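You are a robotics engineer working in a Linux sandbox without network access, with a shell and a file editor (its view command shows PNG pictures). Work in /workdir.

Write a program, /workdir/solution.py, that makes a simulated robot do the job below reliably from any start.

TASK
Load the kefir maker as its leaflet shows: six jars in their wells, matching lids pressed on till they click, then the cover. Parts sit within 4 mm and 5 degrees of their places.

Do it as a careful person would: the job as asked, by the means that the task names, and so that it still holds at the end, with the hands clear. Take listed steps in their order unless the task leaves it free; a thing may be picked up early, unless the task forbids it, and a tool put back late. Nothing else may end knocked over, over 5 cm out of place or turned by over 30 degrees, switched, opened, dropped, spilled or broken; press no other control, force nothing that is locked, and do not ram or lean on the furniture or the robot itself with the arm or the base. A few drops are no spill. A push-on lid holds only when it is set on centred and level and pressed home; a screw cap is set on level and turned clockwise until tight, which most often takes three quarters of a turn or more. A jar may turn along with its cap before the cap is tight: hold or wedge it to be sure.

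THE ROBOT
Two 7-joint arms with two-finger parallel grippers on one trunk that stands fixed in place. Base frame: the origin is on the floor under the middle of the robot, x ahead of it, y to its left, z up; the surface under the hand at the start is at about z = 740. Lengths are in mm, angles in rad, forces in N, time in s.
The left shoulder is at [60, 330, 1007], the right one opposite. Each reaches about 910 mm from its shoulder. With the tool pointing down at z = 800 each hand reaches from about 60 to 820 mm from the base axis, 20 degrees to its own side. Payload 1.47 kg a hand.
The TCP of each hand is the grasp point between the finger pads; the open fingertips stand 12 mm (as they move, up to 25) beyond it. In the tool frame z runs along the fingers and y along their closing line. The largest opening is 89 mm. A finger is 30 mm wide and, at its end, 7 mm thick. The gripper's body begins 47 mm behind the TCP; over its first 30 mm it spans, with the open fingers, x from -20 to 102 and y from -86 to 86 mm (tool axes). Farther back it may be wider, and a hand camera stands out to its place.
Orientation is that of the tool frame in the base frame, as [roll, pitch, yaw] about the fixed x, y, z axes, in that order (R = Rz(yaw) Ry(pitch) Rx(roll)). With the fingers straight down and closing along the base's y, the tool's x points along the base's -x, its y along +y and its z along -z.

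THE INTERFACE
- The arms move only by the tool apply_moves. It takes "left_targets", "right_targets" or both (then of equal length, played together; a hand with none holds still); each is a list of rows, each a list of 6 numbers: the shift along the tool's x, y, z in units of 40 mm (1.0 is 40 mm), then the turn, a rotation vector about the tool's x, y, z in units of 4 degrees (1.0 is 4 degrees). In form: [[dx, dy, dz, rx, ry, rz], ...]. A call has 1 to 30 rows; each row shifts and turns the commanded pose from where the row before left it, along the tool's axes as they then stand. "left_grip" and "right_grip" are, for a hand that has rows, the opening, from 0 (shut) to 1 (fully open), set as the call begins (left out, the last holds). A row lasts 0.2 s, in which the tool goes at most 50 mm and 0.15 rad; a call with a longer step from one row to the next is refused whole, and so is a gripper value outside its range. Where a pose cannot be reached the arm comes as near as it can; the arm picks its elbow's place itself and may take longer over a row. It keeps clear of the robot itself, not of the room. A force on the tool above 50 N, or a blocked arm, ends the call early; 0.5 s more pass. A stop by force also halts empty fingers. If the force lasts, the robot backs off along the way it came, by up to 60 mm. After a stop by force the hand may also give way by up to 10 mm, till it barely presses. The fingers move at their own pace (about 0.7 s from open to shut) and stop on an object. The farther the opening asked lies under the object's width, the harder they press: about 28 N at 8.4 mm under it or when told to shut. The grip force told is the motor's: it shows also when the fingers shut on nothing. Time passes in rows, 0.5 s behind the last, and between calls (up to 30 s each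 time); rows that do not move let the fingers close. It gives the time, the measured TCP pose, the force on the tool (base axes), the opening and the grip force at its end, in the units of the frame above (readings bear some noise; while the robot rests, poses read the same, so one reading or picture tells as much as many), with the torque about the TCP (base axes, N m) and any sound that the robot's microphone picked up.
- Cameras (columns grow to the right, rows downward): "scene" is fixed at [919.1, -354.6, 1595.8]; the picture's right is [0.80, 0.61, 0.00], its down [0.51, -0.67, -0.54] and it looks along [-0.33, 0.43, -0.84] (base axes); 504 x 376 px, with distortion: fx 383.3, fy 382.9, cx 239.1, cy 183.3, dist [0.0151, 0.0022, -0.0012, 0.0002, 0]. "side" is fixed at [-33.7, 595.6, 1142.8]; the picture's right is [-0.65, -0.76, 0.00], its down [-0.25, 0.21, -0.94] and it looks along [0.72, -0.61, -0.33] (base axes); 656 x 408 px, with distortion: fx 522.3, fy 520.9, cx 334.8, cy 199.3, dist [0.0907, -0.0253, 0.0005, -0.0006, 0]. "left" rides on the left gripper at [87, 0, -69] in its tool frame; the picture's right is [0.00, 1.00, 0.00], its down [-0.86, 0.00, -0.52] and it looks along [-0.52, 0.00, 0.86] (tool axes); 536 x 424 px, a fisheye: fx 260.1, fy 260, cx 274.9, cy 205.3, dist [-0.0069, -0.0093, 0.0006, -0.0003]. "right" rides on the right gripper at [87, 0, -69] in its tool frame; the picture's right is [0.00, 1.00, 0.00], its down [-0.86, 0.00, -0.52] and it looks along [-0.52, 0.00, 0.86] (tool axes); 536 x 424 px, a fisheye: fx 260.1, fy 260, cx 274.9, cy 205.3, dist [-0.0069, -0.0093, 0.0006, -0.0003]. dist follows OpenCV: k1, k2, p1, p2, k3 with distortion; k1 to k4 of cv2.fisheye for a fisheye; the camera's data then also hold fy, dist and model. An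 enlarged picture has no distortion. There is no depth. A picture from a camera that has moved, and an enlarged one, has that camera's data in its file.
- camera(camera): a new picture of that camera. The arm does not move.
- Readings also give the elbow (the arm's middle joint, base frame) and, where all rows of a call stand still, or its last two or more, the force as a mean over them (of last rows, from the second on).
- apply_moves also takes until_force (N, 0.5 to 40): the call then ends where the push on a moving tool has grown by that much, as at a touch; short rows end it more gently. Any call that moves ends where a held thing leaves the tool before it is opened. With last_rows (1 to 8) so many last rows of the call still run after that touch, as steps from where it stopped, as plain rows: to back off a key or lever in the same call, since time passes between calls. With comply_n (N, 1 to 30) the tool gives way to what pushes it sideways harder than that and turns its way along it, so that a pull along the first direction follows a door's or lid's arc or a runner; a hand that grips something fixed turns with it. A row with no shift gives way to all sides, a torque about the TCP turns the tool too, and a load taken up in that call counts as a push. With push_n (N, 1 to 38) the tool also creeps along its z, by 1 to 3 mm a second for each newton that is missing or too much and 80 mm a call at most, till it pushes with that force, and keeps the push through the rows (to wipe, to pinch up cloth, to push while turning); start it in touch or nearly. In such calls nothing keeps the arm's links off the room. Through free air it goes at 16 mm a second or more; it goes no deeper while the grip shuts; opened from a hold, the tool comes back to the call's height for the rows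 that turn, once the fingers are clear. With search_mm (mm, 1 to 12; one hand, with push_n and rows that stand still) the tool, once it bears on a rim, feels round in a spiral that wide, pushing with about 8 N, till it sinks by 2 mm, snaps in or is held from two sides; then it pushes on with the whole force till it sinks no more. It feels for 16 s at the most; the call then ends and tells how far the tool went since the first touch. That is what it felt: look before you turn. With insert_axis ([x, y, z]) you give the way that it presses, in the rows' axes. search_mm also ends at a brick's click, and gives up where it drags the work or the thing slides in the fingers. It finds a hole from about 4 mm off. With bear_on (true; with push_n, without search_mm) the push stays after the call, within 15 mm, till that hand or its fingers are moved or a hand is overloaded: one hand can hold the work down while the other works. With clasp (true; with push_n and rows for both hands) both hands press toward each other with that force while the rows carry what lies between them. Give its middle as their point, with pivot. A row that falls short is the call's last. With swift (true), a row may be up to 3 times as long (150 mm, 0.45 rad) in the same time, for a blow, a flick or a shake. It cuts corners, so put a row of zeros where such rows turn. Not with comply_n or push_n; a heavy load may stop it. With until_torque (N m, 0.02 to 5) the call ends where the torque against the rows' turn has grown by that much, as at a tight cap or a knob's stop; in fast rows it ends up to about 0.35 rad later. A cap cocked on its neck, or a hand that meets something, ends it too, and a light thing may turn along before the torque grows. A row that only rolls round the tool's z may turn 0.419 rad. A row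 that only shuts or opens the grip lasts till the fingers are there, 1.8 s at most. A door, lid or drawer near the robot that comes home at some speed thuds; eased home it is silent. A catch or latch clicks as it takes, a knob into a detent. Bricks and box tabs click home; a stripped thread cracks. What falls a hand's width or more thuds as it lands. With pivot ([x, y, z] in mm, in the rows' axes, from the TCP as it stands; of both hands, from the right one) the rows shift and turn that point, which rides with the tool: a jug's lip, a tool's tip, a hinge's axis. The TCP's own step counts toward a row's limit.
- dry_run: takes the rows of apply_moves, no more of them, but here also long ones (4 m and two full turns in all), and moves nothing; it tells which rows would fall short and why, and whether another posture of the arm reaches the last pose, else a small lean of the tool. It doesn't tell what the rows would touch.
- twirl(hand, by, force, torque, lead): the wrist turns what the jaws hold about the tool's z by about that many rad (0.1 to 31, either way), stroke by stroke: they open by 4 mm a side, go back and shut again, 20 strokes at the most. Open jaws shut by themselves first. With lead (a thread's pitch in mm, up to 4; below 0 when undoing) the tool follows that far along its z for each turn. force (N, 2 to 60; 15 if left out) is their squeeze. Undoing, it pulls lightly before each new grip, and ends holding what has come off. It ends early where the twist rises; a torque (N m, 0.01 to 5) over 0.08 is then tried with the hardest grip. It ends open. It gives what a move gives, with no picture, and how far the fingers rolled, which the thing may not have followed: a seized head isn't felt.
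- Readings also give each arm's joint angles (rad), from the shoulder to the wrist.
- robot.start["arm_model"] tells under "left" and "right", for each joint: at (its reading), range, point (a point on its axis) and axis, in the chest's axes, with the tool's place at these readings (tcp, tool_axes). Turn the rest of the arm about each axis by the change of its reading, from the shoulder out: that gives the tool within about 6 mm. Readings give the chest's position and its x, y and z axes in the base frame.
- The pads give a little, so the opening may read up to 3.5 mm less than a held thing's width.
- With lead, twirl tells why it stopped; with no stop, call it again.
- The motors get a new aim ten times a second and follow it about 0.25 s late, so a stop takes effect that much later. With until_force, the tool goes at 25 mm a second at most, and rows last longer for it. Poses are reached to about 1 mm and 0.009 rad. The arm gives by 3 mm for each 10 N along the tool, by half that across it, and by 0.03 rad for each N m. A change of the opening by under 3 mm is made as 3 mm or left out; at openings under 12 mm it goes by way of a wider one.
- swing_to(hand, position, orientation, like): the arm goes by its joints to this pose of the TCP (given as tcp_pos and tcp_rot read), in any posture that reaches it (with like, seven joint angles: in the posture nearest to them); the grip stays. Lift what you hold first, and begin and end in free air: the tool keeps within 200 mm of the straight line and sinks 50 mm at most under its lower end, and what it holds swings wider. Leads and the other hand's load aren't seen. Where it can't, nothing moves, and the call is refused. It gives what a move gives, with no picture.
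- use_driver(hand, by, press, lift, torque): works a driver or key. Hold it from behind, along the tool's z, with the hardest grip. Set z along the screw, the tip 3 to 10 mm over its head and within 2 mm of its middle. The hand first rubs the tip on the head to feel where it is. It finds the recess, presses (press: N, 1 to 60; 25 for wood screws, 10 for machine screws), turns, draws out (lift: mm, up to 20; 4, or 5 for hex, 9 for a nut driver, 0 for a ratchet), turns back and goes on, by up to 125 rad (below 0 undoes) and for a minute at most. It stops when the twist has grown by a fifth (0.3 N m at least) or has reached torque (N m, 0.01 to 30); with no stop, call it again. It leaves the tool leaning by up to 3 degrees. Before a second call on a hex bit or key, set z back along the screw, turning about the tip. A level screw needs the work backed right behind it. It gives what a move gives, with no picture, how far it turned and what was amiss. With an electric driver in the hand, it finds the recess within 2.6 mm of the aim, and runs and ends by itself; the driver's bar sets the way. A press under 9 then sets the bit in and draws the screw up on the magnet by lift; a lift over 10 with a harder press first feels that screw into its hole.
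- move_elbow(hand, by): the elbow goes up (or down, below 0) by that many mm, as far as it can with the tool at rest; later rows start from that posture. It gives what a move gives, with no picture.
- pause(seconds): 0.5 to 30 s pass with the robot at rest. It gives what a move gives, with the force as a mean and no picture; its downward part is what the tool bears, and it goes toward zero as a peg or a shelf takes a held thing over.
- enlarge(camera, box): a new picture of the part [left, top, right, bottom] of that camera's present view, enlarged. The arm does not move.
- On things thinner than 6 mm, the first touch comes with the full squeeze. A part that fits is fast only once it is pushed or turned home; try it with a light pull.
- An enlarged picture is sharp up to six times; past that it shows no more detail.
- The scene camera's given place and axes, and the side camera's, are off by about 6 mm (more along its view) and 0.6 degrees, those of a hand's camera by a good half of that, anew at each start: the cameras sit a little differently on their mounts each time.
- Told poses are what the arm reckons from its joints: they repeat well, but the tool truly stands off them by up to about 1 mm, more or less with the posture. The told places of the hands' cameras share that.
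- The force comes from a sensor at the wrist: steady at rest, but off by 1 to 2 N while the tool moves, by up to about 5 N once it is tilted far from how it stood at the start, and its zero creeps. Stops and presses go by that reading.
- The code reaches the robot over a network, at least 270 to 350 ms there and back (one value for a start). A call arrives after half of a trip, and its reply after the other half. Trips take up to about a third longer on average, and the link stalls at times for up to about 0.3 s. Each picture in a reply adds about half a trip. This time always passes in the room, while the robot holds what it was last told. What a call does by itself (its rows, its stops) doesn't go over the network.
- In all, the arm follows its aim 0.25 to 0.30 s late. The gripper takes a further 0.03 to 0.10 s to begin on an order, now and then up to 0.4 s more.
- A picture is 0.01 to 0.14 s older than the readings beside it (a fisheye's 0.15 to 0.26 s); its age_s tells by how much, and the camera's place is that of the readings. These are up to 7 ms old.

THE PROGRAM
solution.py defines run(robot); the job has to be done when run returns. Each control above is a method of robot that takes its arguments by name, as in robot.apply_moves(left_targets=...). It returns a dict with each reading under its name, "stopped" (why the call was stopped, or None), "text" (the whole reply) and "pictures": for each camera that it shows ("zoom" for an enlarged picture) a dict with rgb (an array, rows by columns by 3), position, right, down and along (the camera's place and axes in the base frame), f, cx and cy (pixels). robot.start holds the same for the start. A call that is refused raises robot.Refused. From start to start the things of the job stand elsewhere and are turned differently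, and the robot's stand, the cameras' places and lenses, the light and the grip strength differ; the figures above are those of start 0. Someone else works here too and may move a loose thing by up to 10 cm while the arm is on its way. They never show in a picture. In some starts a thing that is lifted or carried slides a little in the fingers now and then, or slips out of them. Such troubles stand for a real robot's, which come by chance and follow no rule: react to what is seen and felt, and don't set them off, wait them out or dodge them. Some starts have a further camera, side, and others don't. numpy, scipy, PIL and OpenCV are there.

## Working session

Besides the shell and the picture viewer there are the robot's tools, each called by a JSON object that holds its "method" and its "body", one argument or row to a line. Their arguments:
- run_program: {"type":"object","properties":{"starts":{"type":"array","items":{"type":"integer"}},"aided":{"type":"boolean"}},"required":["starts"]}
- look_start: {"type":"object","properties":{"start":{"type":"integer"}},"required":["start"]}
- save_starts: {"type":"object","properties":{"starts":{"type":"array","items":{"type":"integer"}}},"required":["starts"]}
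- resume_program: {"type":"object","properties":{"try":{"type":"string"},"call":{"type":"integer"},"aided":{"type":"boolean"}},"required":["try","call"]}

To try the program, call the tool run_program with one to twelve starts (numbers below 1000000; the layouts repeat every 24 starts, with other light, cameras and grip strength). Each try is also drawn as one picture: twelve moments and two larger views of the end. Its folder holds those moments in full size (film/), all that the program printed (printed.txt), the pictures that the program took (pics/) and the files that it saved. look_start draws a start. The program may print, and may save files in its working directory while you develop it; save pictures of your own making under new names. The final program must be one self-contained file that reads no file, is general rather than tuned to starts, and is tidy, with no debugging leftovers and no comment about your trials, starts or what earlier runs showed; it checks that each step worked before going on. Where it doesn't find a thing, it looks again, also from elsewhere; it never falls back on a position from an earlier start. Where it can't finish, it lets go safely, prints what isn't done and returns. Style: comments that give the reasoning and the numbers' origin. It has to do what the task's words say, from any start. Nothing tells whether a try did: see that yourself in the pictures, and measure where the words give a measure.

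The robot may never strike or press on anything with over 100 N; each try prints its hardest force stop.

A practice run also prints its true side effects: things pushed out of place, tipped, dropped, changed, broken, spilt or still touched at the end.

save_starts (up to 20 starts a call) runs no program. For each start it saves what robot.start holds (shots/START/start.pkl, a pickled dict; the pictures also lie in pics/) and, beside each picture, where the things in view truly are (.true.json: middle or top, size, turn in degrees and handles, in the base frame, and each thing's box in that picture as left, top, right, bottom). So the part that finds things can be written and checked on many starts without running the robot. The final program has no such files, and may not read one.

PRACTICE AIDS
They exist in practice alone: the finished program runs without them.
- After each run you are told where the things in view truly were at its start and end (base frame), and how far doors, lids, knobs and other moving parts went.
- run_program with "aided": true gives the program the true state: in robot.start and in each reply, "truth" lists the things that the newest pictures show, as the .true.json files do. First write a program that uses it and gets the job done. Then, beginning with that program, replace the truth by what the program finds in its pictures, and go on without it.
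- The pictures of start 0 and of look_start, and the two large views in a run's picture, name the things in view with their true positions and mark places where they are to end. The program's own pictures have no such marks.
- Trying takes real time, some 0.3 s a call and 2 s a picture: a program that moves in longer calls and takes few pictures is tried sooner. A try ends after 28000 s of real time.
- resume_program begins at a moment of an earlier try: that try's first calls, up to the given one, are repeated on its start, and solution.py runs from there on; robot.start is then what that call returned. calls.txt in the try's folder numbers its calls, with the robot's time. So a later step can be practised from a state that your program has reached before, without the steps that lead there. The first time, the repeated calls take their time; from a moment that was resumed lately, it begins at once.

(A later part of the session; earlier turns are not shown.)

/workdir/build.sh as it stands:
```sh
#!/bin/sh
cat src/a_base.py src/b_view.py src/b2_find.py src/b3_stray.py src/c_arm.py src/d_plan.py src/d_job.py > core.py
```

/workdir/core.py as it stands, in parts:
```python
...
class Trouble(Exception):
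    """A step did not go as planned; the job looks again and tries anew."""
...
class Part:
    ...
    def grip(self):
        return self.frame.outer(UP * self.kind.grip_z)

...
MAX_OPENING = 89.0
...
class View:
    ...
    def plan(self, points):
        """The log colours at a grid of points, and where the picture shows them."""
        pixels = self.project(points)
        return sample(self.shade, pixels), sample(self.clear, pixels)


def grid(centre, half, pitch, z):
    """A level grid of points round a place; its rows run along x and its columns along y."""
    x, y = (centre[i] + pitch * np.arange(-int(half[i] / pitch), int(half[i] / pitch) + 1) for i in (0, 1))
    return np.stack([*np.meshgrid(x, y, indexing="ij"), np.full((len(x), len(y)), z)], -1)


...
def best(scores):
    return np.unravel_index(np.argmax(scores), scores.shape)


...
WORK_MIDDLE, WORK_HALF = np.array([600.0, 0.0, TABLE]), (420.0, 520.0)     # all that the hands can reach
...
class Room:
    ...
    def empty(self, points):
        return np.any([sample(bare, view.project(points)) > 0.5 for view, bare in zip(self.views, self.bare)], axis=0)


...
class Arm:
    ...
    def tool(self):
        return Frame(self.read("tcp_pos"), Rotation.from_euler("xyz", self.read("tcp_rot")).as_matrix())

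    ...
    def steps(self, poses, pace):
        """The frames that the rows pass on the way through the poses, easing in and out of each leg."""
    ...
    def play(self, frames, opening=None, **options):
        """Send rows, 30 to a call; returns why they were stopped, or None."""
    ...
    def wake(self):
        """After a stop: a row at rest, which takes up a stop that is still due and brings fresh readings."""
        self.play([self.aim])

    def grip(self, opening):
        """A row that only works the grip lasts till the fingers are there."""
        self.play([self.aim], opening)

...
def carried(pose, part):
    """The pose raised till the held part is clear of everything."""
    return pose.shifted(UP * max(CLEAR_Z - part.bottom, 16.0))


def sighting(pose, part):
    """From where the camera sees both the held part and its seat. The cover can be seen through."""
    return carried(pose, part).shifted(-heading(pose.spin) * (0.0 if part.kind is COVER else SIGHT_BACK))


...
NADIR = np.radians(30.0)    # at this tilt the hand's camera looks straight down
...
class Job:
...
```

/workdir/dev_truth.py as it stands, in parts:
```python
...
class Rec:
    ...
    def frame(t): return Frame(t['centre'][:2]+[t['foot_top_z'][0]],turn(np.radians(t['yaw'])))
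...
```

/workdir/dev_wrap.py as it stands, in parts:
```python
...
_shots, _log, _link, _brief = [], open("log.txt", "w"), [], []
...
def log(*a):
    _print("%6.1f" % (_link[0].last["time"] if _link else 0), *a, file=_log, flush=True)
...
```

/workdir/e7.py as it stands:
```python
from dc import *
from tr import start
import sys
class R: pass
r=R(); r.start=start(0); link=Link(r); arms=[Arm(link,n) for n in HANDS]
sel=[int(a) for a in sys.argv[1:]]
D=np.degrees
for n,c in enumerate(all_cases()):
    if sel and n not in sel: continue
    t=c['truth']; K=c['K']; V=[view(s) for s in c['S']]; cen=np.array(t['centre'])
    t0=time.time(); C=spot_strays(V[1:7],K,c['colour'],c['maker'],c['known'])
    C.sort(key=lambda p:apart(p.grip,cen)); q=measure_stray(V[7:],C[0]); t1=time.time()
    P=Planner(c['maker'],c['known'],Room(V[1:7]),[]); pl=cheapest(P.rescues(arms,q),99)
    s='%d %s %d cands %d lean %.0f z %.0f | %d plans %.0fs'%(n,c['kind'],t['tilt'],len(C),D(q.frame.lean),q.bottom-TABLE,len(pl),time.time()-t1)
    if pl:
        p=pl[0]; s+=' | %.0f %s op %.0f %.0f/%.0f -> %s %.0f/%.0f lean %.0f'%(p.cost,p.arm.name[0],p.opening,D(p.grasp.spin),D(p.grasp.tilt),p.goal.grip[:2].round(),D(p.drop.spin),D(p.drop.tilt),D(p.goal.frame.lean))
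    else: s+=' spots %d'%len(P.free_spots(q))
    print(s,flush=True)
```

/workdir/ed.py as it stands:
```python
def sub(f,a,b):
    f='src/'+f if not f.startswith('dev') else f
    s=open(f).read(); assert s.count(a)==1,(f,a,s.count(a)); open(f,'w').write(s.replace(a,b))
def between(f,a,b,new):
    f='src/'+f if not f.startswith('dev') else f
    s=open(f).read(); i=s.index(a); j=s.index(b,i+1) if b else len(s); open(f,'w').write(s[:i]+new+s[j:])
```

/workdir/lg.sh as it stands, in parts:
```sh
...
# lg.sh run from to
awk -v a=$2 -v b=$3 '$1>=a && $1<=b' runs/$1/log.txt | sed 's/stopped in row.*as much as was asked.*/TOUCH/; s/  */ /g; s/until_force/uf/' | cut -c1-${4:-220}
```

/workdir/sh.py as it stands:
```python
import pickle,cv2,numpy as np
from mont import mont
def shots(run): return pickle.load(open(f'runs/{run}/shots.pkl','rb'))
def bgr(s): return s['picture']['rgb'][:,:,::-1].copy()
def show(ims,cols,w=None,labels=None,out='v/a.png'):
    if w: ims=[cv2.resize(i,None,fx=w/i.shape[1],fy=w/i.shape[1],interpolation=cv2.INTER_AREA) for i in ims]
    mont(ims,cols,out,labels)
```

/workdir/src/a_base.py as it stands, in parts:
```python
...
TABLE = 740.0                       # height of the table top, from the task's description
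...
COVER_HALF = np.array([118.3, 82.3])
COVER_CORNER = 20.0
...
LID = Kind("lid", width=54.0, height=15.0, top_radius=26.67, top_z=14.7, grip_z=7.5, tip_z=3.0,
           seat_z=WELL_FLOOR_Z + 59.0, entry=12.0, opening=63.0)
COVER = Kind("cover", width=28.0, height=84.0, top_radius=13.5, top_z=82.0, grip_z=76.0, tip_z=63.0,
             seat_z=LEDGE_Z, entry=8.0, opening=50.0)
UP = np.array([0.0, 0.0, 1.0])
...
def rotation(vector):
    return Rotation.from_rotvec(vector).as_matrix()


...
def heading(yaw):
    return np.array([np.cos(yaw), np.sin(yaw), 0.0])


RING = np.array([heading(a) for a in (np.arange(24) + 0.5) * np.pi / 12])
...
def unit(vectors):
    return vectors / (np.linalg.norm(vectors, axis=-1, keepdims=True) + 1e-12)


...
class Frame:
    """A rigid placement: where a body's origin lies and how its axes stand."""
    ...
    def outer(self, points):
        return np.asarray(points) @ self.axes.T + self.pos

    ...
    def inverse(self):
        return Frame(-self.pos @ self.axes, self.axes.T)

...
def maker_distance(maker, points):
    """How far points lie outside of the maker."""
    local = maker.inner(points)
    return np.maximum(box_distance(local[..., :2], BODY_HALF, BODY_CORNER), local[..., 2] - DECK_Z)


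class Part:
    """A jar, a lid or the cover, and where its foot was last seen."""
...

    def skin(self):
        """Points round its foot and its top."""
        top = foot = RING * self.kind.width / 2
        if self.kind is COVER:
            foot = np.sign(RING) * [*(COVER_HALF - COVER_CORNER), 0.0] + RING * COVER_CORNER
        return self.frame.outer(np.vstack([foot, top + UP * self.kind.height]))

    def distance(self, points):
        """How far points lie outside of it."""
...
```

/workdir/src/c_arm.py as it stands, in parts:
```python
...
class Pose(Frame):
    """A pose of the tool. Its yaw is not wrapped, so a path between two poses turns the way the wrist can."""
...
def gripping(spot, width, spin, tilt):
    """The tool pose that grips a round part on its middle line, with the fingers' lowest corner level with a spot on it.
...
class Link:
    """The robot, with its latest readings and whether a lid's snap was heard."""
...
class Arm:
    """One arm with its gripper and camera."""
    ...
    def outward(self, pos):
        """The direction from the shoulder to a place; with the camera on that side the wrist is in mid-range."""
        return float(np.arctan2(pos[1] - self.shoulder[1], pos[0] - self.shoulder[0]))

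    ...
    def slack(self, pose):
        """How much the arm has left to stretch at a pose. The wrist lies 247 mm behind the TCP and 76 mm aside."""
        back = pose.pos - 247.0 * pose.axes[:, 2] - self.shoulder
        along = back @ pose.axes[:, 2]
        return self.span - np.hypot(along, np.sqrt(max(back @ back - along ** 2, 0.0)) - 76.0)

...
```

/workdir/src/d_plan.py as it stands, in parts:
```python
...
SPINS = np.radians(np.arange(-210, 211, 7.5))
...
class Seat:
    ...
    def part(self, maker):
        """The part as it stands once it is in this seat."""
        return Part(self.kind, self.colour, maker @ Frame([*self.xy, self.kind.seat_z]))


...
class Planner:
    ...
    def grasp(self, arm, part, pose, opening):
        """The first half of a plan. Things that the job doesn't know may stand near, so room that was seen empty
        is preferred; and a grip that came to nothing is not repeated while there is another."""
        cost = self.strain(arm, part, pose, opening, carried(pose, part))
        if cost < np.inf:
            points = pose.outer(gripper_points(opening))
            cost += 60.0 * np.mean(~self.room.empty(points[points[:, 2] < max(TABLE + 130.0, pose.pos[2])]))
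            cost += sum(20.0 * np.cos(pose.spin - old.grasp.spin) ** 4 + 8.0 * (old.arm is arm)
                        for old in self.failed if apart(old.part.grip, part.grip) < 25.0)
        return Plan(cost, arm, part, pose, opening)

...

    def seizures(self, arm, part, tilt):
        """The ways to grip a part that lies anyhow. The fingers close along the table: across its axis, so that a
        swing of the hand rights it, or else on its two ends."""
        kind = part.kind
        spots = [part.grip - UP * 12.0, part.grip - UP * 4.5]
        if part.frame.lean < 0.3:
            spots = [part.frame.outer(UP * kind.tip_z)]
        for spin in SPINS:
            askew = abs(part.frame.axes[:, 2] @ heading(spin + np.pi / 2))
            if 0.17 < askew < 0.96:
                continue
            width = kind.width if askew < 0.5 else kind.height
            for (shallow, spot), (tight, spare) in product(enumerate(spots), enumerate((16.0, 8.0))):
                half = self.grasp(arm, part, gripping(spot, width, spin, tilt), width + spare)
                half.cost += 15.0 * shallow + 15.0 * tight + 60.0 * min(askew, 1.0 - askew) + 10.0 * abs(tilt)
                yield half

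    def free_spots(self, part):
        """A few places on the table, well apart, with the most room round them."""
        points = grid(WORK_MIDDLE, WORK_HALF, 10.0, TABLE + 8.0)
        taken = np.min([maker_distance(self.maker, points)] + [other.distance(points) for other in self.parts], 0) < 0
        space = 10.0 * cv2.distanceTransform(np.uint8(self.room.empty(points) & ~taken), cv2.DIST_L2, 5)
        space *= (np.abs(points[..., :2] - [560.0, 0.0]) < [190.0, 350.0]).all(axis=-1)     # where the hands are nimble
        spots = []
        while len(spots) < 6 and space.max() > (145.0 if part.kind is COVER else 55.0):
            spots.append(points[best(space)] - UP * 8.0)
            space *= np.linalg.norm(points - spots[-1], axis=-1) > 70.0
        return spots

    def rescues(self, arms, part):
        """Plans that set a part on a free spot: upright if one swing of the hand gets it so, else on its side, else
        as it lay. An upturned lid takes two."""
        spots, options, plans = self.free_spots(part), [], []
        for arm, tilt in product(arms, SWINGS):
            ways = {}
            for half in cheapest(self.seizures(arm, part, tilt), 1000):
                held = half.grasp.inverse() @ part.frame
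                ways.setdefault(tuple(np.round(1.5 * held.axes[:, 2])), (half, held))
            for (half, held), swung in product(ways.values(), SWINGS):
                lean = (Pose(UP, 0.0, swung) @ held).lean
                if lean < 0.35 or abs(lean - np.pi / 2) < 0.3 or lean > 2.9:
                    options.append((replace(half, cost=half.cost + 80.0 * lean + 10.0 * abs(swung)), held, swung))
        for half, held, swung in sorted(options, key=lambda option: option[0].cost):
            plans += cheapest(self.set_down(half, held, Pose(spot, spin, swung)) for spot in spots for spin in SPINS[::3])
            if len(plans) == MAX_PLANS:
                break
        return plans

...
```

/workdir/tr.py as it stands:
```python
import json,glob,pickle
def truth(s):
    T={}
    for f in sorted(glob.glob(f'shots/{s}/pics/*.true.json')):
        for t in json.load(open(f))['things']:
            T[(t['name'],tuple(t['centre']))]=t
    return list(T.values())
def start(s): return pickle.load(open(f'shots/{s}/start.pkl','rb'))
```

View /workdir/v/a.png

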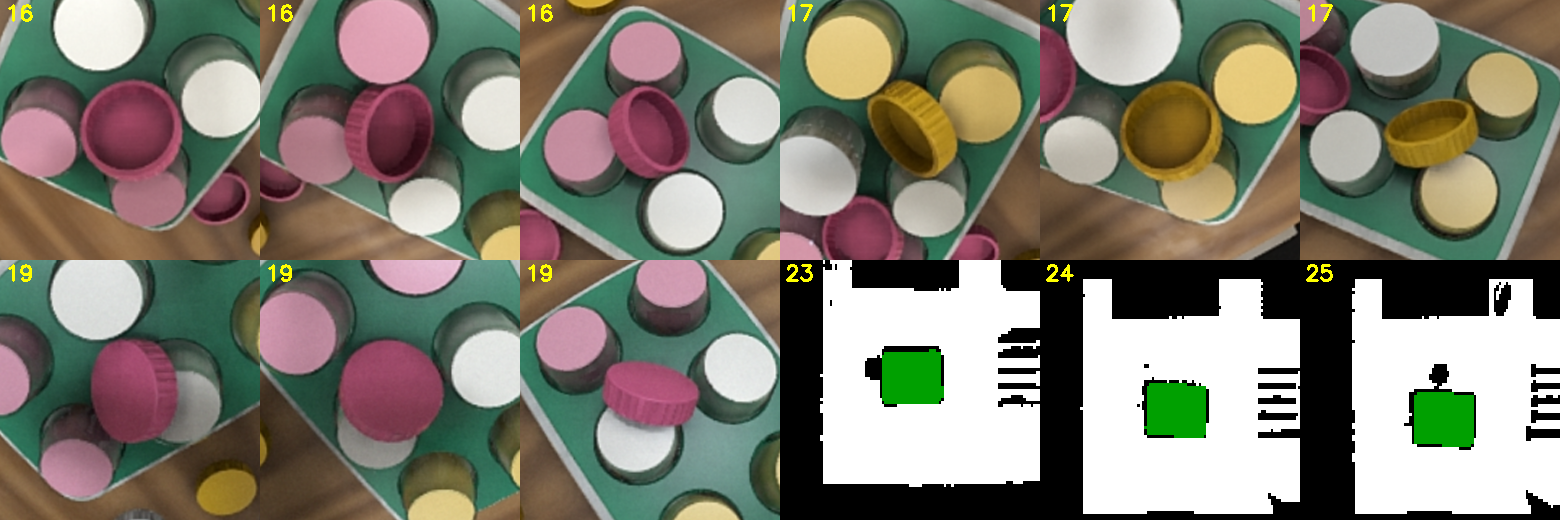

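```bash
cd /workdir; cat > /tmp/p5.py <<'EOF'
from ed import *
sub('a_base.py','''            foot = np.sign(RING) * [*(COVER_HALF - COVER_CORNER), 0.0] + RING * COVER_CORNER
''','''            foot = np.clip(RING * 138.0, [*-COVER_HALF, 0.0], [*COVER_HALF, 0.0])       # 138: out to its round corners
''')
sub('a_base.py','''    def skin(self):''','''    def on_its_side(self):
        """Tipped about its lowest point till its axis is level."""
        axis, pivot = self.frame.axes[:, 2], min(self.skin(), key=lambda point: point[2])
        tip = rotation(unit(np.cross(UP, axis)) * (np.pi / 2 - self.frame.lean))
        return Part(self.kind, self.colour, Frame(pivot, tip) @ Frame(-pivot) @ self.frame)

    def skin(self):''')
between('d_plan.py','    def seizures(self','    def rescues(self','''    def seizures(self, arm, part, tilt):
        """The ways to grip a part that lies anyhow, the deep and wide ones being cheaper. The fingers close along
        the table: across its axis, so that a swing of the hand rights it, or else on its two ends.

        A lid that leans in a gap can only be had by its ends; the closing fingers then tip it up on its edge.
        """
        kind, axis = part.kind, part.frame.axes[:, 2]
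        for spin in SPINS:
            closing = heading(spin + np.pi / 2)
            across, along = abs(axis @ closing), abs(axis @ heading(spin))
            if across < 0.17:
                held, width, span = part, kind.width, kind.width
                spots = [part.grip - UP * under for under in (12.0, 4.5)]
                if part.frame.lean < 0.3:
                    spots = [part.frame.outer(UP * kind.tip_z)]
            elif along < 0.17 and across > (0.55 if kind is LID else 0.96):
                held, width = part.on_its_side(), kind.height
                middle = held.grip + 0.4 * closing * (closing @ (part.grip - held.grip))
                spots = [middle - UP * under for under in (12.0, -5.0, -11.0, -14.0)]
                span = 2.0 * np.abs((part.skin() - middle) @ closing).max()
            else:
                continue
            for (shallow, spot), (tight, spare) in product(enumerate(spots), enumerate((16.0, 8.0))):
                half = self.grasp(arm, part, gripping(spot, width, spin, tilt), min(span + spare, MAX_OPENING))
                flaws = 15.0 * (shallow + tight) + 60.0 * min(across, along) + 10.0 * abs(tilt)
                yield replace(half, cost=half.cost + flaws, part=held)

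    def free_spots(self, part):
        """A few places on the table, well apart, with the most room round them."""
        points = grid(WORK_MIDDLE, WORK_HALF, 10.0, TABLE + 8.0)
        space = 10.0 * cv2.distanceTransform(np.uint8(self.free(points)), cv2.DIST_L2, 5)
        space *= (np.abs(points[..., :2] - [560.0, 0.0]) < [190.0, 350.0]).all(axis=-1)     # where the hands are nimble
        spots = []
        while len(spots) < 6 and space.max() > (95.0 if part.kind is COVER else 55.0):
            spots.append(points[best(space)] - UP * 8.0)
            space *= np.linalg.norm(points - spots[-1], axis=-1) > 70.0
        return spots

    def free(self, points):
        gaps = [maker_distance(self.maker, points)] + [part.distance(points) for part in self.parts]
        return self.room.empty(points) & (np.min(gaps, axis=0) > 0)

''')
sub('d_plan.py','''                held = half.grasp.inverse() @ part.frame
''','''                held = half.grasp.inverse() @ half.part.frame
''')
sub('d_plan.py','''        if cost < np.inf:
            cost += self.grasp(half.arm, goal, drop, half.opening).cost
''','''        if cost < np.inf:
            round_it = goal.grip + 1.2 * (goal.skin() - goal.grip)
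            round_it[:, 2] = TABLE + 8.0
            cost += self.grasp(half.arm, goal, drop, half.opening).cost if self.free(round_it).all() else np.inf
''')
EOF
python3 /tmp/p5.py; sh build.sh; timeout 570 python3 e7.py 0 2 6 10 15 16 17 19 22 23 24 25
```

```text
0 jar 90 cands 3 lean 91 z 0 | 24 plans 2s | 81 r op 68 -68/-10 -> [ 540. -330.] 38/70 lean 11
2 jar 90 cands 5 lean 92 z 0 | 24 plans 2s | 168 r op 89 -15/50 -> [ 740. -160.] 15/30 lean 92
6 jar 90 cands 4 lean 91 z 0 | 24 plans 3s | 130 r op 68 0/10 -> [ 460. -340.] -7/20 lean 81
10 jar 90 cands 1 lean 89 z 0 | 24 plans 2s | 138 l op 89 -90/10 -> [ 380. -120.] -75/0 lean 90
15 lid 180 cands 4 lean 180 z 0 | 24 plans 3s | 174 l op 70 -60/60 -> [ 400. -230.] 38/-40 lean 80
16 lid 135 cands 5 lean 137 z 56 | 24 plans 3s | 192 r op 89 -7/-20 -> [ 560. -190.] 15/10 lean 86
17 lid 132 cands 4 lean 133 z 57 | 24 plans 2s | 194 r op 88 68/20 -> [ 550. -190.] 15/-10 lean 86
19 lid 51 cands 3 lean 49 z 55 | 24 plans 3s | 192 r op 86 30/-20 -> [ 510. -230.] 15/20 lean 84
22 cover 3 cands 1 lean 3 z 46 | 24 plans 3s | 72 l op 44 -7/0 -> [620. 180.] -7/0 lean 3
23 cover 17 cands 1 lean 16 z 0 | 24 plans 2s | 36 l op 44 0/30 -> [440. 210.] -7/50 lean 4
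24 cover 35 cands 1 lean 34 z 0 | 24 plans 2s | 41 r op 44 22/20 -> [600. 240.] 82/50 lean 4
25 cover 21 cands 1 lean 20 z 0 | 24 plans 2s | 26 r op 44 53/0 -> [ 720. -200.] 60/20 lean 0
```

```bash
cd /workdir; cat > dev_slip.py <<'EOF'

# ---- forced drops during the carry
MAX_ATTEMPTS = 45
ODDS = dict(@ODDS@); LEFT = [@N@]
rng = np.random.default_rng()
_place = Job.place
def _place2(self, plan, seat, held):
    if LEFT[0] and rng.random() < ODDS.get(seat.kind.name, 0):
        LEFT[0] -= 1; arm = plan.arm
        frames = arm.steps([carried(plan.grasp, plan.part), sighting(plan.drop, plan.goal)], 30.0)
        k = int(rng.integers(4, len(frames) + 1))
        arm.play(frames[:k]); log("DROP", plan.part, k, len(frames), arm.tool.pos); _brief.append("DROP")
        arm.play((frames[k:] + frames[-1:] * 3)[:3], 89.0); arm.wake(); arm.grip(0.0)
        raise Trouble("drop")
    _place(self, plan, seat, held)
Job.place = _place2
_ms = measure_stray
def measure_stray(views, part):
    r = _ms(views, part); T = [t for s in _shots[-4:] for t in s["truth"] or [] if t["name"] != "kefir maker"]
    if T:
        t = min(T, key=lambda t: np.linalg.norm(np.array(t["centre"]) - (r or part).frame.outer(UP * part.kind.height / 2)))
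        log("   truth", t["name"], t["centre"], t["tilt"], "err", r and (r.frame.outer(UP * r.kind.height / 2) - t["centre"]))
        _brief.append("%s %s/%s z%d" % (part.kind.name, t["tilt"], r and round(np.degrees(r.frame.lean)), t["foot_top_z"][0] - 740))
    return r
_p2 = print
def print(*a):
    n = len(_brief); _p2(*a)
    if "drop." in a[0] or "anew" in a[0]: del _brief[n:]
EOF
cat > slip.sh <<'EOF'
#!/bin/sh
sh build.sh; (cat core.py dev_wrap.py; sed -e "s/@ODDS@/$1/; s/@N@/$2/" dev_slip.py) > solution.py
EOF
sh slip.sh "jar=0.4, lid=0.4, cover=0.6" 6
```

```text
(no output)
```

{"method": "run_program", "body": {
  "starts": [24,25,26],
  "aided": true
}}

```text
start 24: the program ran to its end; ended at 3360 s after 1371 calls; force stops 0; side effects: km jar5 on the floor; picture: runs/022_start24/film.png
truly, at the start (base frame, mm): kefir maker middle [453.0, 19.0, 767.0], turned -178.0 degrees; kefir maker cover middle [790.0, 205.0, 782.0], turned -90.0 degrees; cherry kefir jar middle [826.0, -3.0, 775.0], turned -71.0 degrees; cherry kefir jar middle [562.0, -140.0, 775.0], turned 139.0 degrees; plain kefir jar middle [636.0, -19.0, 775.0], turned -172.0 degrees; plain kefir jar middle [633.0, -258.0, 775.0], turned 27.0 degrees; apricot kefir jar middle [794.0, -197.0, 775.0], turned 32.0 degrees; apricot kefir jar middle [665.0, -115.0, 775.0], turned -81.0 degrees; kefir jar lid middle [385.0, 202.0, 747.0], turned -66.0 degrees; kefir jar lid middle [652.0, 173.0, 747.0], turned 99.0 degrees; kefir jar lid middle [482.0, 164.0, 747.0], turned -180.0 degrees; kefir jar lid middle [649.0, 280.0, 747.0], turned -3.0 degrees; kefir jar lid middle [562.0, 243.0, 747.0], turned 92.0 degrees; kefir jar lid middle [638.0, 78.0, 747.0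], turned 18.0 degrees; corner post middle [510.0, -362.0, 797.0], turned -90.0 degrees; corner post middle [510.0, -404.0, 797.0], turned -90.0 degrees
truly, at the end (base frame, mm): kefir maker middle [453.0, 19.0, 767.0], turned -178.0 degrees; kefir maker cover middle [790.0, 205.0, 782.0], turned -90.0 degrees; cherry kefir jar middle [524.0, 57.0, 793.0], turned -11.0 degrees; cherry kefir jar middle [526.0, -15.0, 793.0], turned 179.0 degrees; plain kefir jar middle [454.0, -18.0, 793.0], turned -171.0 degrees; plain kefir jar middle [452.0, 54.0, 793.0], turned 65.0 degrees; apricot kefir jar middle [397.0, -47.0, 830.0], turned 62.0 degrees; apricot kefir jar middle [342.0, -30.0, 26.0], turned -59.0 degrees; kefir jar lid middle [385.0, 202.0, 747.0], turned -66.0 degrees; kefir jar lid middle [652.0, 173.0, 747.0], turned 99.0 degrees; kefir jar lid middle [482.0, 164.0, 747.0], turned -180.0 degrees; kefir jar lid middle [649.0, 280.0, 747.0], turned -3.0 degrees; kefir jar lid middle [562.0, 243.0, 747.0], turned 92.0 degrees; kefir jar lid middle [638.0, 78.0, 747.0], turned 18.0 degrees; corner post middle [510.0, -446.0, 797.0], turned -90.0 degrees; corner post middle [510.0, -488.0, 797.0], turned -90.0 degrees
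ll short by 11 mm. | 2241:right arm fell short by 4 mm. | 2312:right arm fell short by 6 mm. | 2381:right arm fell short by 6 mm. | 2451:right arm fell short by 4 mm. | 2522:right arm fell short by 6 mm. | 2591:right arm fell short by 5 mm. | 2662:right arm fell short by 6 mm. | 2731:right arm fell short by 5 mm. | 2800:right arm fell short by 12 mm. | 2869:right arm fell short by 6 mm. | 2940:right arm fell short by 5 mm. | 3010:right arm fell short by 5 mm. | 3080:right arm fell short by 5 mm. | 3148:right arm fell short by 4 mm. | 3216:right arm fell short by 5 mm. | 3284:right arm fell short by 6 mm. | 3353:right arm fell short by 5 mm. | 3359:Not in place: yellow jar, yellow jar, pink l | elbow 1015

start 25: the program ran to its end; ended at 3183 s after 1329 calls; force stops 0; side effects: none; picture: runs/022_start25/film.png
truly, at the start (base frame, mm): kefir maker middle [457.0, 58.0, 767.0], turned -151.0 degrees; kefir maker cover middle [785.0, 202.0, 782.0], turned -91.0 degrees; cherry kefir jar middle [672.0, -86.0, 775.0], turned 62.0 degrees; cherry kefir jar middle [826.0, -342.0, 775.0], turned 87.0 degrees; plain kefir jar middle [448.0, -280.0, 775.0], turned -111.0 degrees; plain kefir jar middle [501.0, -188.0, 775.0], turned -13.0 degrees; apricot kefir jar middle [755.0, -178.0, 775.0], turned -22.0 degrees; apricot kefir jar middle [608.0, -219.0, 775.0], turned 0.0 degrees; kefir jar lid middle [635.0, 259.0, 747.0], turned 110.0 degrees; kefir jar lid middle [540.0, 327.0, 747.0], turned 8.0 degrees; kefir jar lid middle [741.0, 19.0, 747.0], turned 115.0 degrees; kefir jar lid middle [627.0, 350.0, 747.0], turned 169.0 degrees; kefir jar lid middle [445.0, 275.0, 747.0], turned -4.0 degrees; kefir jar lid middle [655.0, 51.0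, 747.0], turned -175.0 degrees; corner post middle [510.0, -362.0, 797.0], turned -90.0 degrees; corner post middle [510.0, -404.0, 797.0], turned -90.0 degrees
truly, at the end (base frame, mm): kefir maker middle [457.0, 59.0, 767.0], turned -151.0 degrees; kefir maker cover middle [785.0, 202.0, 782.0], turned -91.0 degrees; cherry kefir jar middle [356.0, 243.0, 766.0], turned 31.0 degrees; cherry kefir jar middle [826.0, -342.0, 775.0], turned 87.0 degrees; plain kefir jar middle [448.0, -280.0, 775.0], turned -111.0 degrees; plain kefir jar middle [501.0, -188.0, 775.0], turned -13.0 degrees; apricot kefir jar middle [755.0, -178.0, 775.0], turned -22.0 degrees; apricot kefir jar middle [608.0, -219.0, 775.0], turned 0.0 degrees; kefir jar lid middle [635.0, 259.0, 747.0], turned 110.0 degrees; kefir jar lid middle [540.0, 327.0, 747.0], turned 8.0 degrees; kefir jar lid middle [741.0, 19.0, 747.0], turned 115.0 degrees; kefir jar lid middle [627.0, 350.0, 747.0], turned 169.0 degrees; kefir jar lid middle [445.0, 275.0, 747.0], turned -4.0 degrees; kefir jar lid middle [655.0, 51.0, 747.0], turned -175.0 degrees; corner post middle [510.0, -446.0, 797.0], turned -90.0 degrees; corner post middle [510.0, -488.0, 797.0], turned -90.0 degrees
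ell short by 90 mm. | 2105:left arm fell short by 90 mm. | 2171:left arm fell short by 88 mm. | 2241:left arm fell short by 89 mm. | 2309:left arm fell short by 90 mm. | 2377:left arm fell short by 90 mm. | 2444:left arm fell short by 90 mm. | 2509:left arm fell short by 89 mm. | 2575:left arm fell short by 88 mm. | 2642:left arm fell short by 90 mm. | 2710:left arm fell short by 90 mm. | 2776:left arm fell short by 89 mm. | 2842:left arm fell short by 88 mm. | 2909:left arm fell short by 90 mm. | 2978:left arm fell short by 90 mm. | 3046:left arm fell short by 89 mm. | 3111:left arm fell short by 90 mm. | 3177:left arm fell short by 91 mm. | 3182:Not in place: pink jar, pink jar, white jar, | elbow 1094

start 26: the program ran to its end; ended at 3484 s after 1389 calls; force stops 0; side effects: none; picture: runs/022_start26/film.png
truly, at the start (base frame, mm): kefir maker middle [554.0, -46.0, 767.0], turned -89.0 degrees; kefir maker cover middle [740.0, 155.0, 782.0], turned -90.0 degrees; cherry kefir jar middle [410.0, -165.0, 775.0], turned 170.0 degrees; cherry kefir jar middle [689.0, -237.0, 775.0], turned -148.0 degrees; plain kefir jar middle [538.0, -232.0, 775.0], turned -99.0 degrees; plain kefir jar middle [783.0, -145.0, 775.0], turned -158.0 degrees; apricot kefir jar middle [692.0, -338.0, 775.0], turned 155.0 degrees; apricot kefir jar middle [402.0, -261.0, 775.0], turned 68.0 degrees; kefir jar lid middle [606.0, 166.0, 747.0], turned 86.0 degrees; kefir jar lid middle [526.0, 261.0, 747.0], turned 88.0 degrees; kefir jar lid middle [461.0, 143.0, 747.0], turned -7.0 degrees; kefir jar lid middle [602.0, 268.0, 747.0], turned 90.0 degrees; kefir jar lid middle [779.0, -62.0, 747.0], turned -167.0 degrees; kefir jar lid middle [381.0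, 247.0, 747.0], turned -59.0 degrees; corner post middle [460.0, -412.0, 797.0], turned -90.0 degrees; corner post middle [460.0, -454.0, 797.0], turned -90.0 degrees
truly, at the end (base frame, mm): kefir maker middle [554.0, -46.0, 767.0], turned -89.0 degrees; kefir maker cover middle [740.0, 155.0, 782.0], turned -90.0 degrees; cherry kefir jar middle [517.0, 26.0, 793.0], turned -156.0 degrees; cherry kefir jar middle [588.0, 27.0, 793.0], turned -147.0 degrees; plain kefir jar middle [518.0, -46.0, 793.0], turned -92.0 degrees; plain kefir jar middle [411.0, 132.0, 765.0], turned 49.0 degrees; apricot kefir jar middle [692.0, -338.0, 775.0], turned 155.0 degrees; apricot kefir jar middle [402.0, -261.0, 775.0], turned 68.0 degrees; kefir jar lid middle [606.0, 166.0, 747.0], turned 86.0 degrees; kefir jar lid middle [526.0, 261.0, 747.0], turned 88.0 degrees; kefir jar lid middle [465.0, 147.0, 747.0], turned -7.0 degrees; kefir jar lid middle [602.0, 268.0, 747.0], turned 90.0 degrees; kefir jar lid middle [779.0, -62.0, 747.0], turned -167.0 degrees; kefir jar lid middle [381.0, 247.0, 747.0], turned -59.0 degrees; corner post middle [460.0, -454.0, 797.0], turned -90.0 degrees; corner post middle [460.0, -412.0, 797.0], turned -90.0 degrees
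361:left arm fell short by 27 mm. | 2434:left arm fell short by 24 mm. | 2505:left arm fell short by 28 mm. | 2577:left arm fell short by 26 mm. | 2650:left arm fell short by 25 mm. | 2722:left arm fell short by 25 mm. | 2793:left arm fell short by 40 mm. | jar 0/None z4 | jar 0/None z6 | jar 0/None z6 | 2916:no white jar can be brought to its place. | 2985:left arm fell short by 27 mm. | 3056:left arm fell short by 27 mm. | 3126:left arm fell short by 27 mm. | 3197:left arm fell short by 26 mm. | 3267:left arm fell short by 26 mm. | 3338:left arm fell short by 26 mm. | 3408:left arm fell short by 25 mm. | 3478:left arm fell short by 24 mm. | 3484:Not in place: white jar, yellow jar, yellow  | elbow 956
```

```bash
cd /workdir; for s in 24 25 26; do echo == $s; grep -v "shot\|maker\|find_parts\|measure \|measure_held\|sight\|insert\|grip\|uf\|until\|label" runs/022_start$s/log.txt | sed 's/  */ /g' | cut -c1-175 | awk '/fell short/{n++} n<2' | tail -n 14; done
```

```text
== 24
 491.6 choose => plan 12 right yellow jar[ 792. -198. 740.] P[ 790. -198.5 810.3]/15/20 -> yellow jar[382.2 -20.1 758.4] P[380.6 -21.3 828.7]/38/20
 507.1 DROP yellow jar 19 25 [ 458.6 -107.4 916.2]
 511.3 ** Looking again, for drop.
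 548.3 spot_strays [F[453.3 18.4 739.8]/-178.2] => []
 566.0 choose => plan 4 left yellow jar[ 454. -106. 740.] P[ 454. -106. 806.5]/-75/0 -> yellow jar[382.5 -19.8 757.8] P[382.5 -19.8 824.3]/-38/0
 580.9 DROP yellow jar 10 15 [397.3 -47.5 912.1]
 585.1 ** Looking again, for drop.
 621.2 spot_strays [F[453.2 18.1 740.2]/-178.3] => [yellow jar[396.6 -49.9 797.7] lean 2.1, yellow jar[394.9 -50.7 800.2] lean 3.5]
 648.9 LOW ELBOW right [33.9, -626.0, 1030.2] [300.9, -128.5, 934.0] [ 76.3 -90.8 -58.6 181.1 -90. 56.1 47.2]
 648.9 ** Looking again, for the right arm fell short by 5 mm.
 649.9 LOW ELBOW right [35.0, -626.0, 1031.2] [301.1, -128.6, 934.0] [ 76.5 -90.6 -58.3 181.1 -89.9 56.2 47.4]
 651.2 LOW ELBOW right [31.9, -626.1, 1028.9] [300.8, -128.4, 933.9] [ 75.9 -90.9 -59. 181.3 -90.2 55.8 47.2]
 686.6 spot_strays [F[453.1 18.3 740.1]/-178.2] => [yellow jar[397.2 -46.9 863.4] lean 176.7, yellow jar[396.5 -50.6 805.1] lean 4.5]
 716.8 LOW ELBOW right [24.9, -624.0, 1041.1] [299.3, -128.7, 935.1] [ 74.6 -88.9 -56.9 181.2 -87.7 53.5 45.9]
== 25
 446.9 choose => plan 6 left pink jar[630. 162. 740.] P[630. 162. 806.5]/-15/0 -> pink jar[503. 124.6 758.3] P[503. 124.6 824.8]/-15/0
 460.3 DROP pink jar 11 15 [514.8 151.9 912.6]
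 464.4 ** Looking again, for drop.
 500.0 spot_strays [F[456.8 58.6 739.9]/-151.4] => [pink jar[519.8 153.7 798.8] lean 1.8]
 537.3 measure_stray [pink jar[519.8 153.7 798.8] lean 1.8] => pink jar[519.3 151.2 795.6] lean 0.9
 537.3 truth cherry kefir jar [519.0, 152.0, 830.0] 0 err [ 0.4 -0.2 1.1]
 548.7 choose => plan 15 left pink jar[519.3 151.2 795.6] lean 0.9 P[519.4 151.9 862.1]/-90/0 -> pink jar[380.1 199.4 740.4] lean 0.9 P[380. 200.1 806.9]/-75/0
 568.3 ** Looking again, for the pink jar had to be set down anew.
 616.9 choose => plan 7 right pink jar[380. 200. 740.] P[380. 200. 806.5]/68/0 -> pink jar[503. 124.6 758. ] P[503. 124.6 824.5]/68/0
 631.2 DROP pink jar 9 14 [408.9 149.1 910.8]
 635.4 ** Looking again, for drop.
 671.1 spot_strays [F[456.9 58.6 740.1]/-151.5] => [pink jar[373.2 213.6 768.8] lean 91.5]
 699.1 ** Looking again, for the left arm fell short by 91 mm.
 733.8 spot_strays [F[456.6 58.7 740. ]/-151.5] => [pink jar[373.4 213.8 769.3] lean 92.0]
== 26
 601.9 measure_stray [white jar[ 539.9 -109.3 797.6] lean 3.9] => white jar[ 540.2 -105.7 797. ] lean 0.8
 601.9 truth plain kefir jar [540.0, -105.0, 830.0] 0 err [ 0.1 -0.3 2.5]
 613.7 choose => plan 36 right white jar[ 540.2 -105.7 797. ] lean 0.8 P[ 540.4 -104.3 865.8]/68/-10 -> white jar[380.1 -70.5 740.4] lean 0.8 P[380.5 -69.1 809.1]/60/-10
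 633.6 ** Looking again, for the white jar had to be set down anew.
 679.9 choose => plan 7 left white jar[378. -70. 740.] P[378. -70. 806.5]/-53/0 -> white jar[589.7 -45.2 758.4] P[589.7 -45.2 825. ]/-45/0
 694.4 DROP white jar 11 14 [482.1 -17.7 912.6]
 698.6 ** Looking again, for drop.
 735.1 spot_strays [F[553.9 -46.1 740.3]/-89.2] => [white jar[384.3 154.6 767. ] lean 93.0, white jar[ 478.8 -480.4 855.5] lean 59.0, white jar[ 525.6 -437.9 918.6] lean 135.9
 767.1 LOW ELBOW left [-44.1, 605.9, 1050.3] [321.3, 181.9, 935.8] [ 61.5 -88.1 -50.1 181.1 -76.1 53.9 42.2]
 768.2 LOW ELBOW left [-22.0, 616.1, 1015.0] [320.8, 182.9, 936.0] [ 65.9 -94.5 -53.1 181.1 -80.3 61.7 43.6]
 768.2 ** Looking again, for the left arm fell short by 26 mm.
 769.3 LOW ELBOW left [-21.0, 616.0, 1015.9] [320.7, 182.8, 935.9] [ 66. -94.4 -53. 181.1 -80.2 61.7 43.6]
 770.5 LOW ELBOW left [-21.0, 616.0, 1015.9] [320.7, 182.8, 935.9] [ 66. -94.4 -53. 181.1 -80.2 61.7 43.6]
 805.1 spot_strays [F[553.9 -45.8 740.2]/-89.2] => [white jar[387.2 153.5 762.6] lean 77.7, white jar[ 587.6 -351.7 894.7] lean 99.5, white jar[ 440.8 -515.8 755.3] lean 51.0,
```

```bash
cd /workdir; cat > /tmp/k.py <<'EOF'
from dv import *
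from tr import start
s=start(0); m=s['arm_model']['right']; P=np.array(m['point']); A=np.array(m['axis'])
for q in (0,10,20,30,120,140,150,160,170,181):
    w=P[3]+rotation(A[3]*(np.radians(q)-m['at'][3]))@(P[4]-P[3]); print(q,round(np.linalg.norm(w-P[0])),end='; ')
class R: pass
r=R(); r.start=s; link=Link(r); a=Arm(link,'right'); print(a.span)
for p,sp,t in (([301,-128,934],a.outward([397,-47]),.8),([400,-250,1040],0,NADIR),([400,-100,870],.78,.66),([310,-250,806],.3,0),([400,-450,1050],.3,.3)):
    print(a.span-a.slack(Pose(p,sp,t)))
EOF
python3 /tmp/k.py; grep -B3 -A1 DROP runs/022_start24/log.txt | grep "DROP\|choose" | cut -c1-150 | head
```

```text
0 636; 10 645; 20 649; 30 648; 120 431; 140 342; 150 293; 160 242; 170 191; 181 134; 648.8515755300939
95.52689839538687
267.02972518992703
202.3068030444174
192.15520900478623
349.269165925688
 113.3 DROP pink jar 4 14 [ 560.4 -140.4  884.4]
 429.3 DROP yellow jar 20 20 [320.2 -69.3 911.3]
 507.1 DROP yellow jar 19 25 [ 458.6 -107.4  916.2]
 580.9 DROP yellow jar 10 15 [397.3 -47.5 912.1]
```

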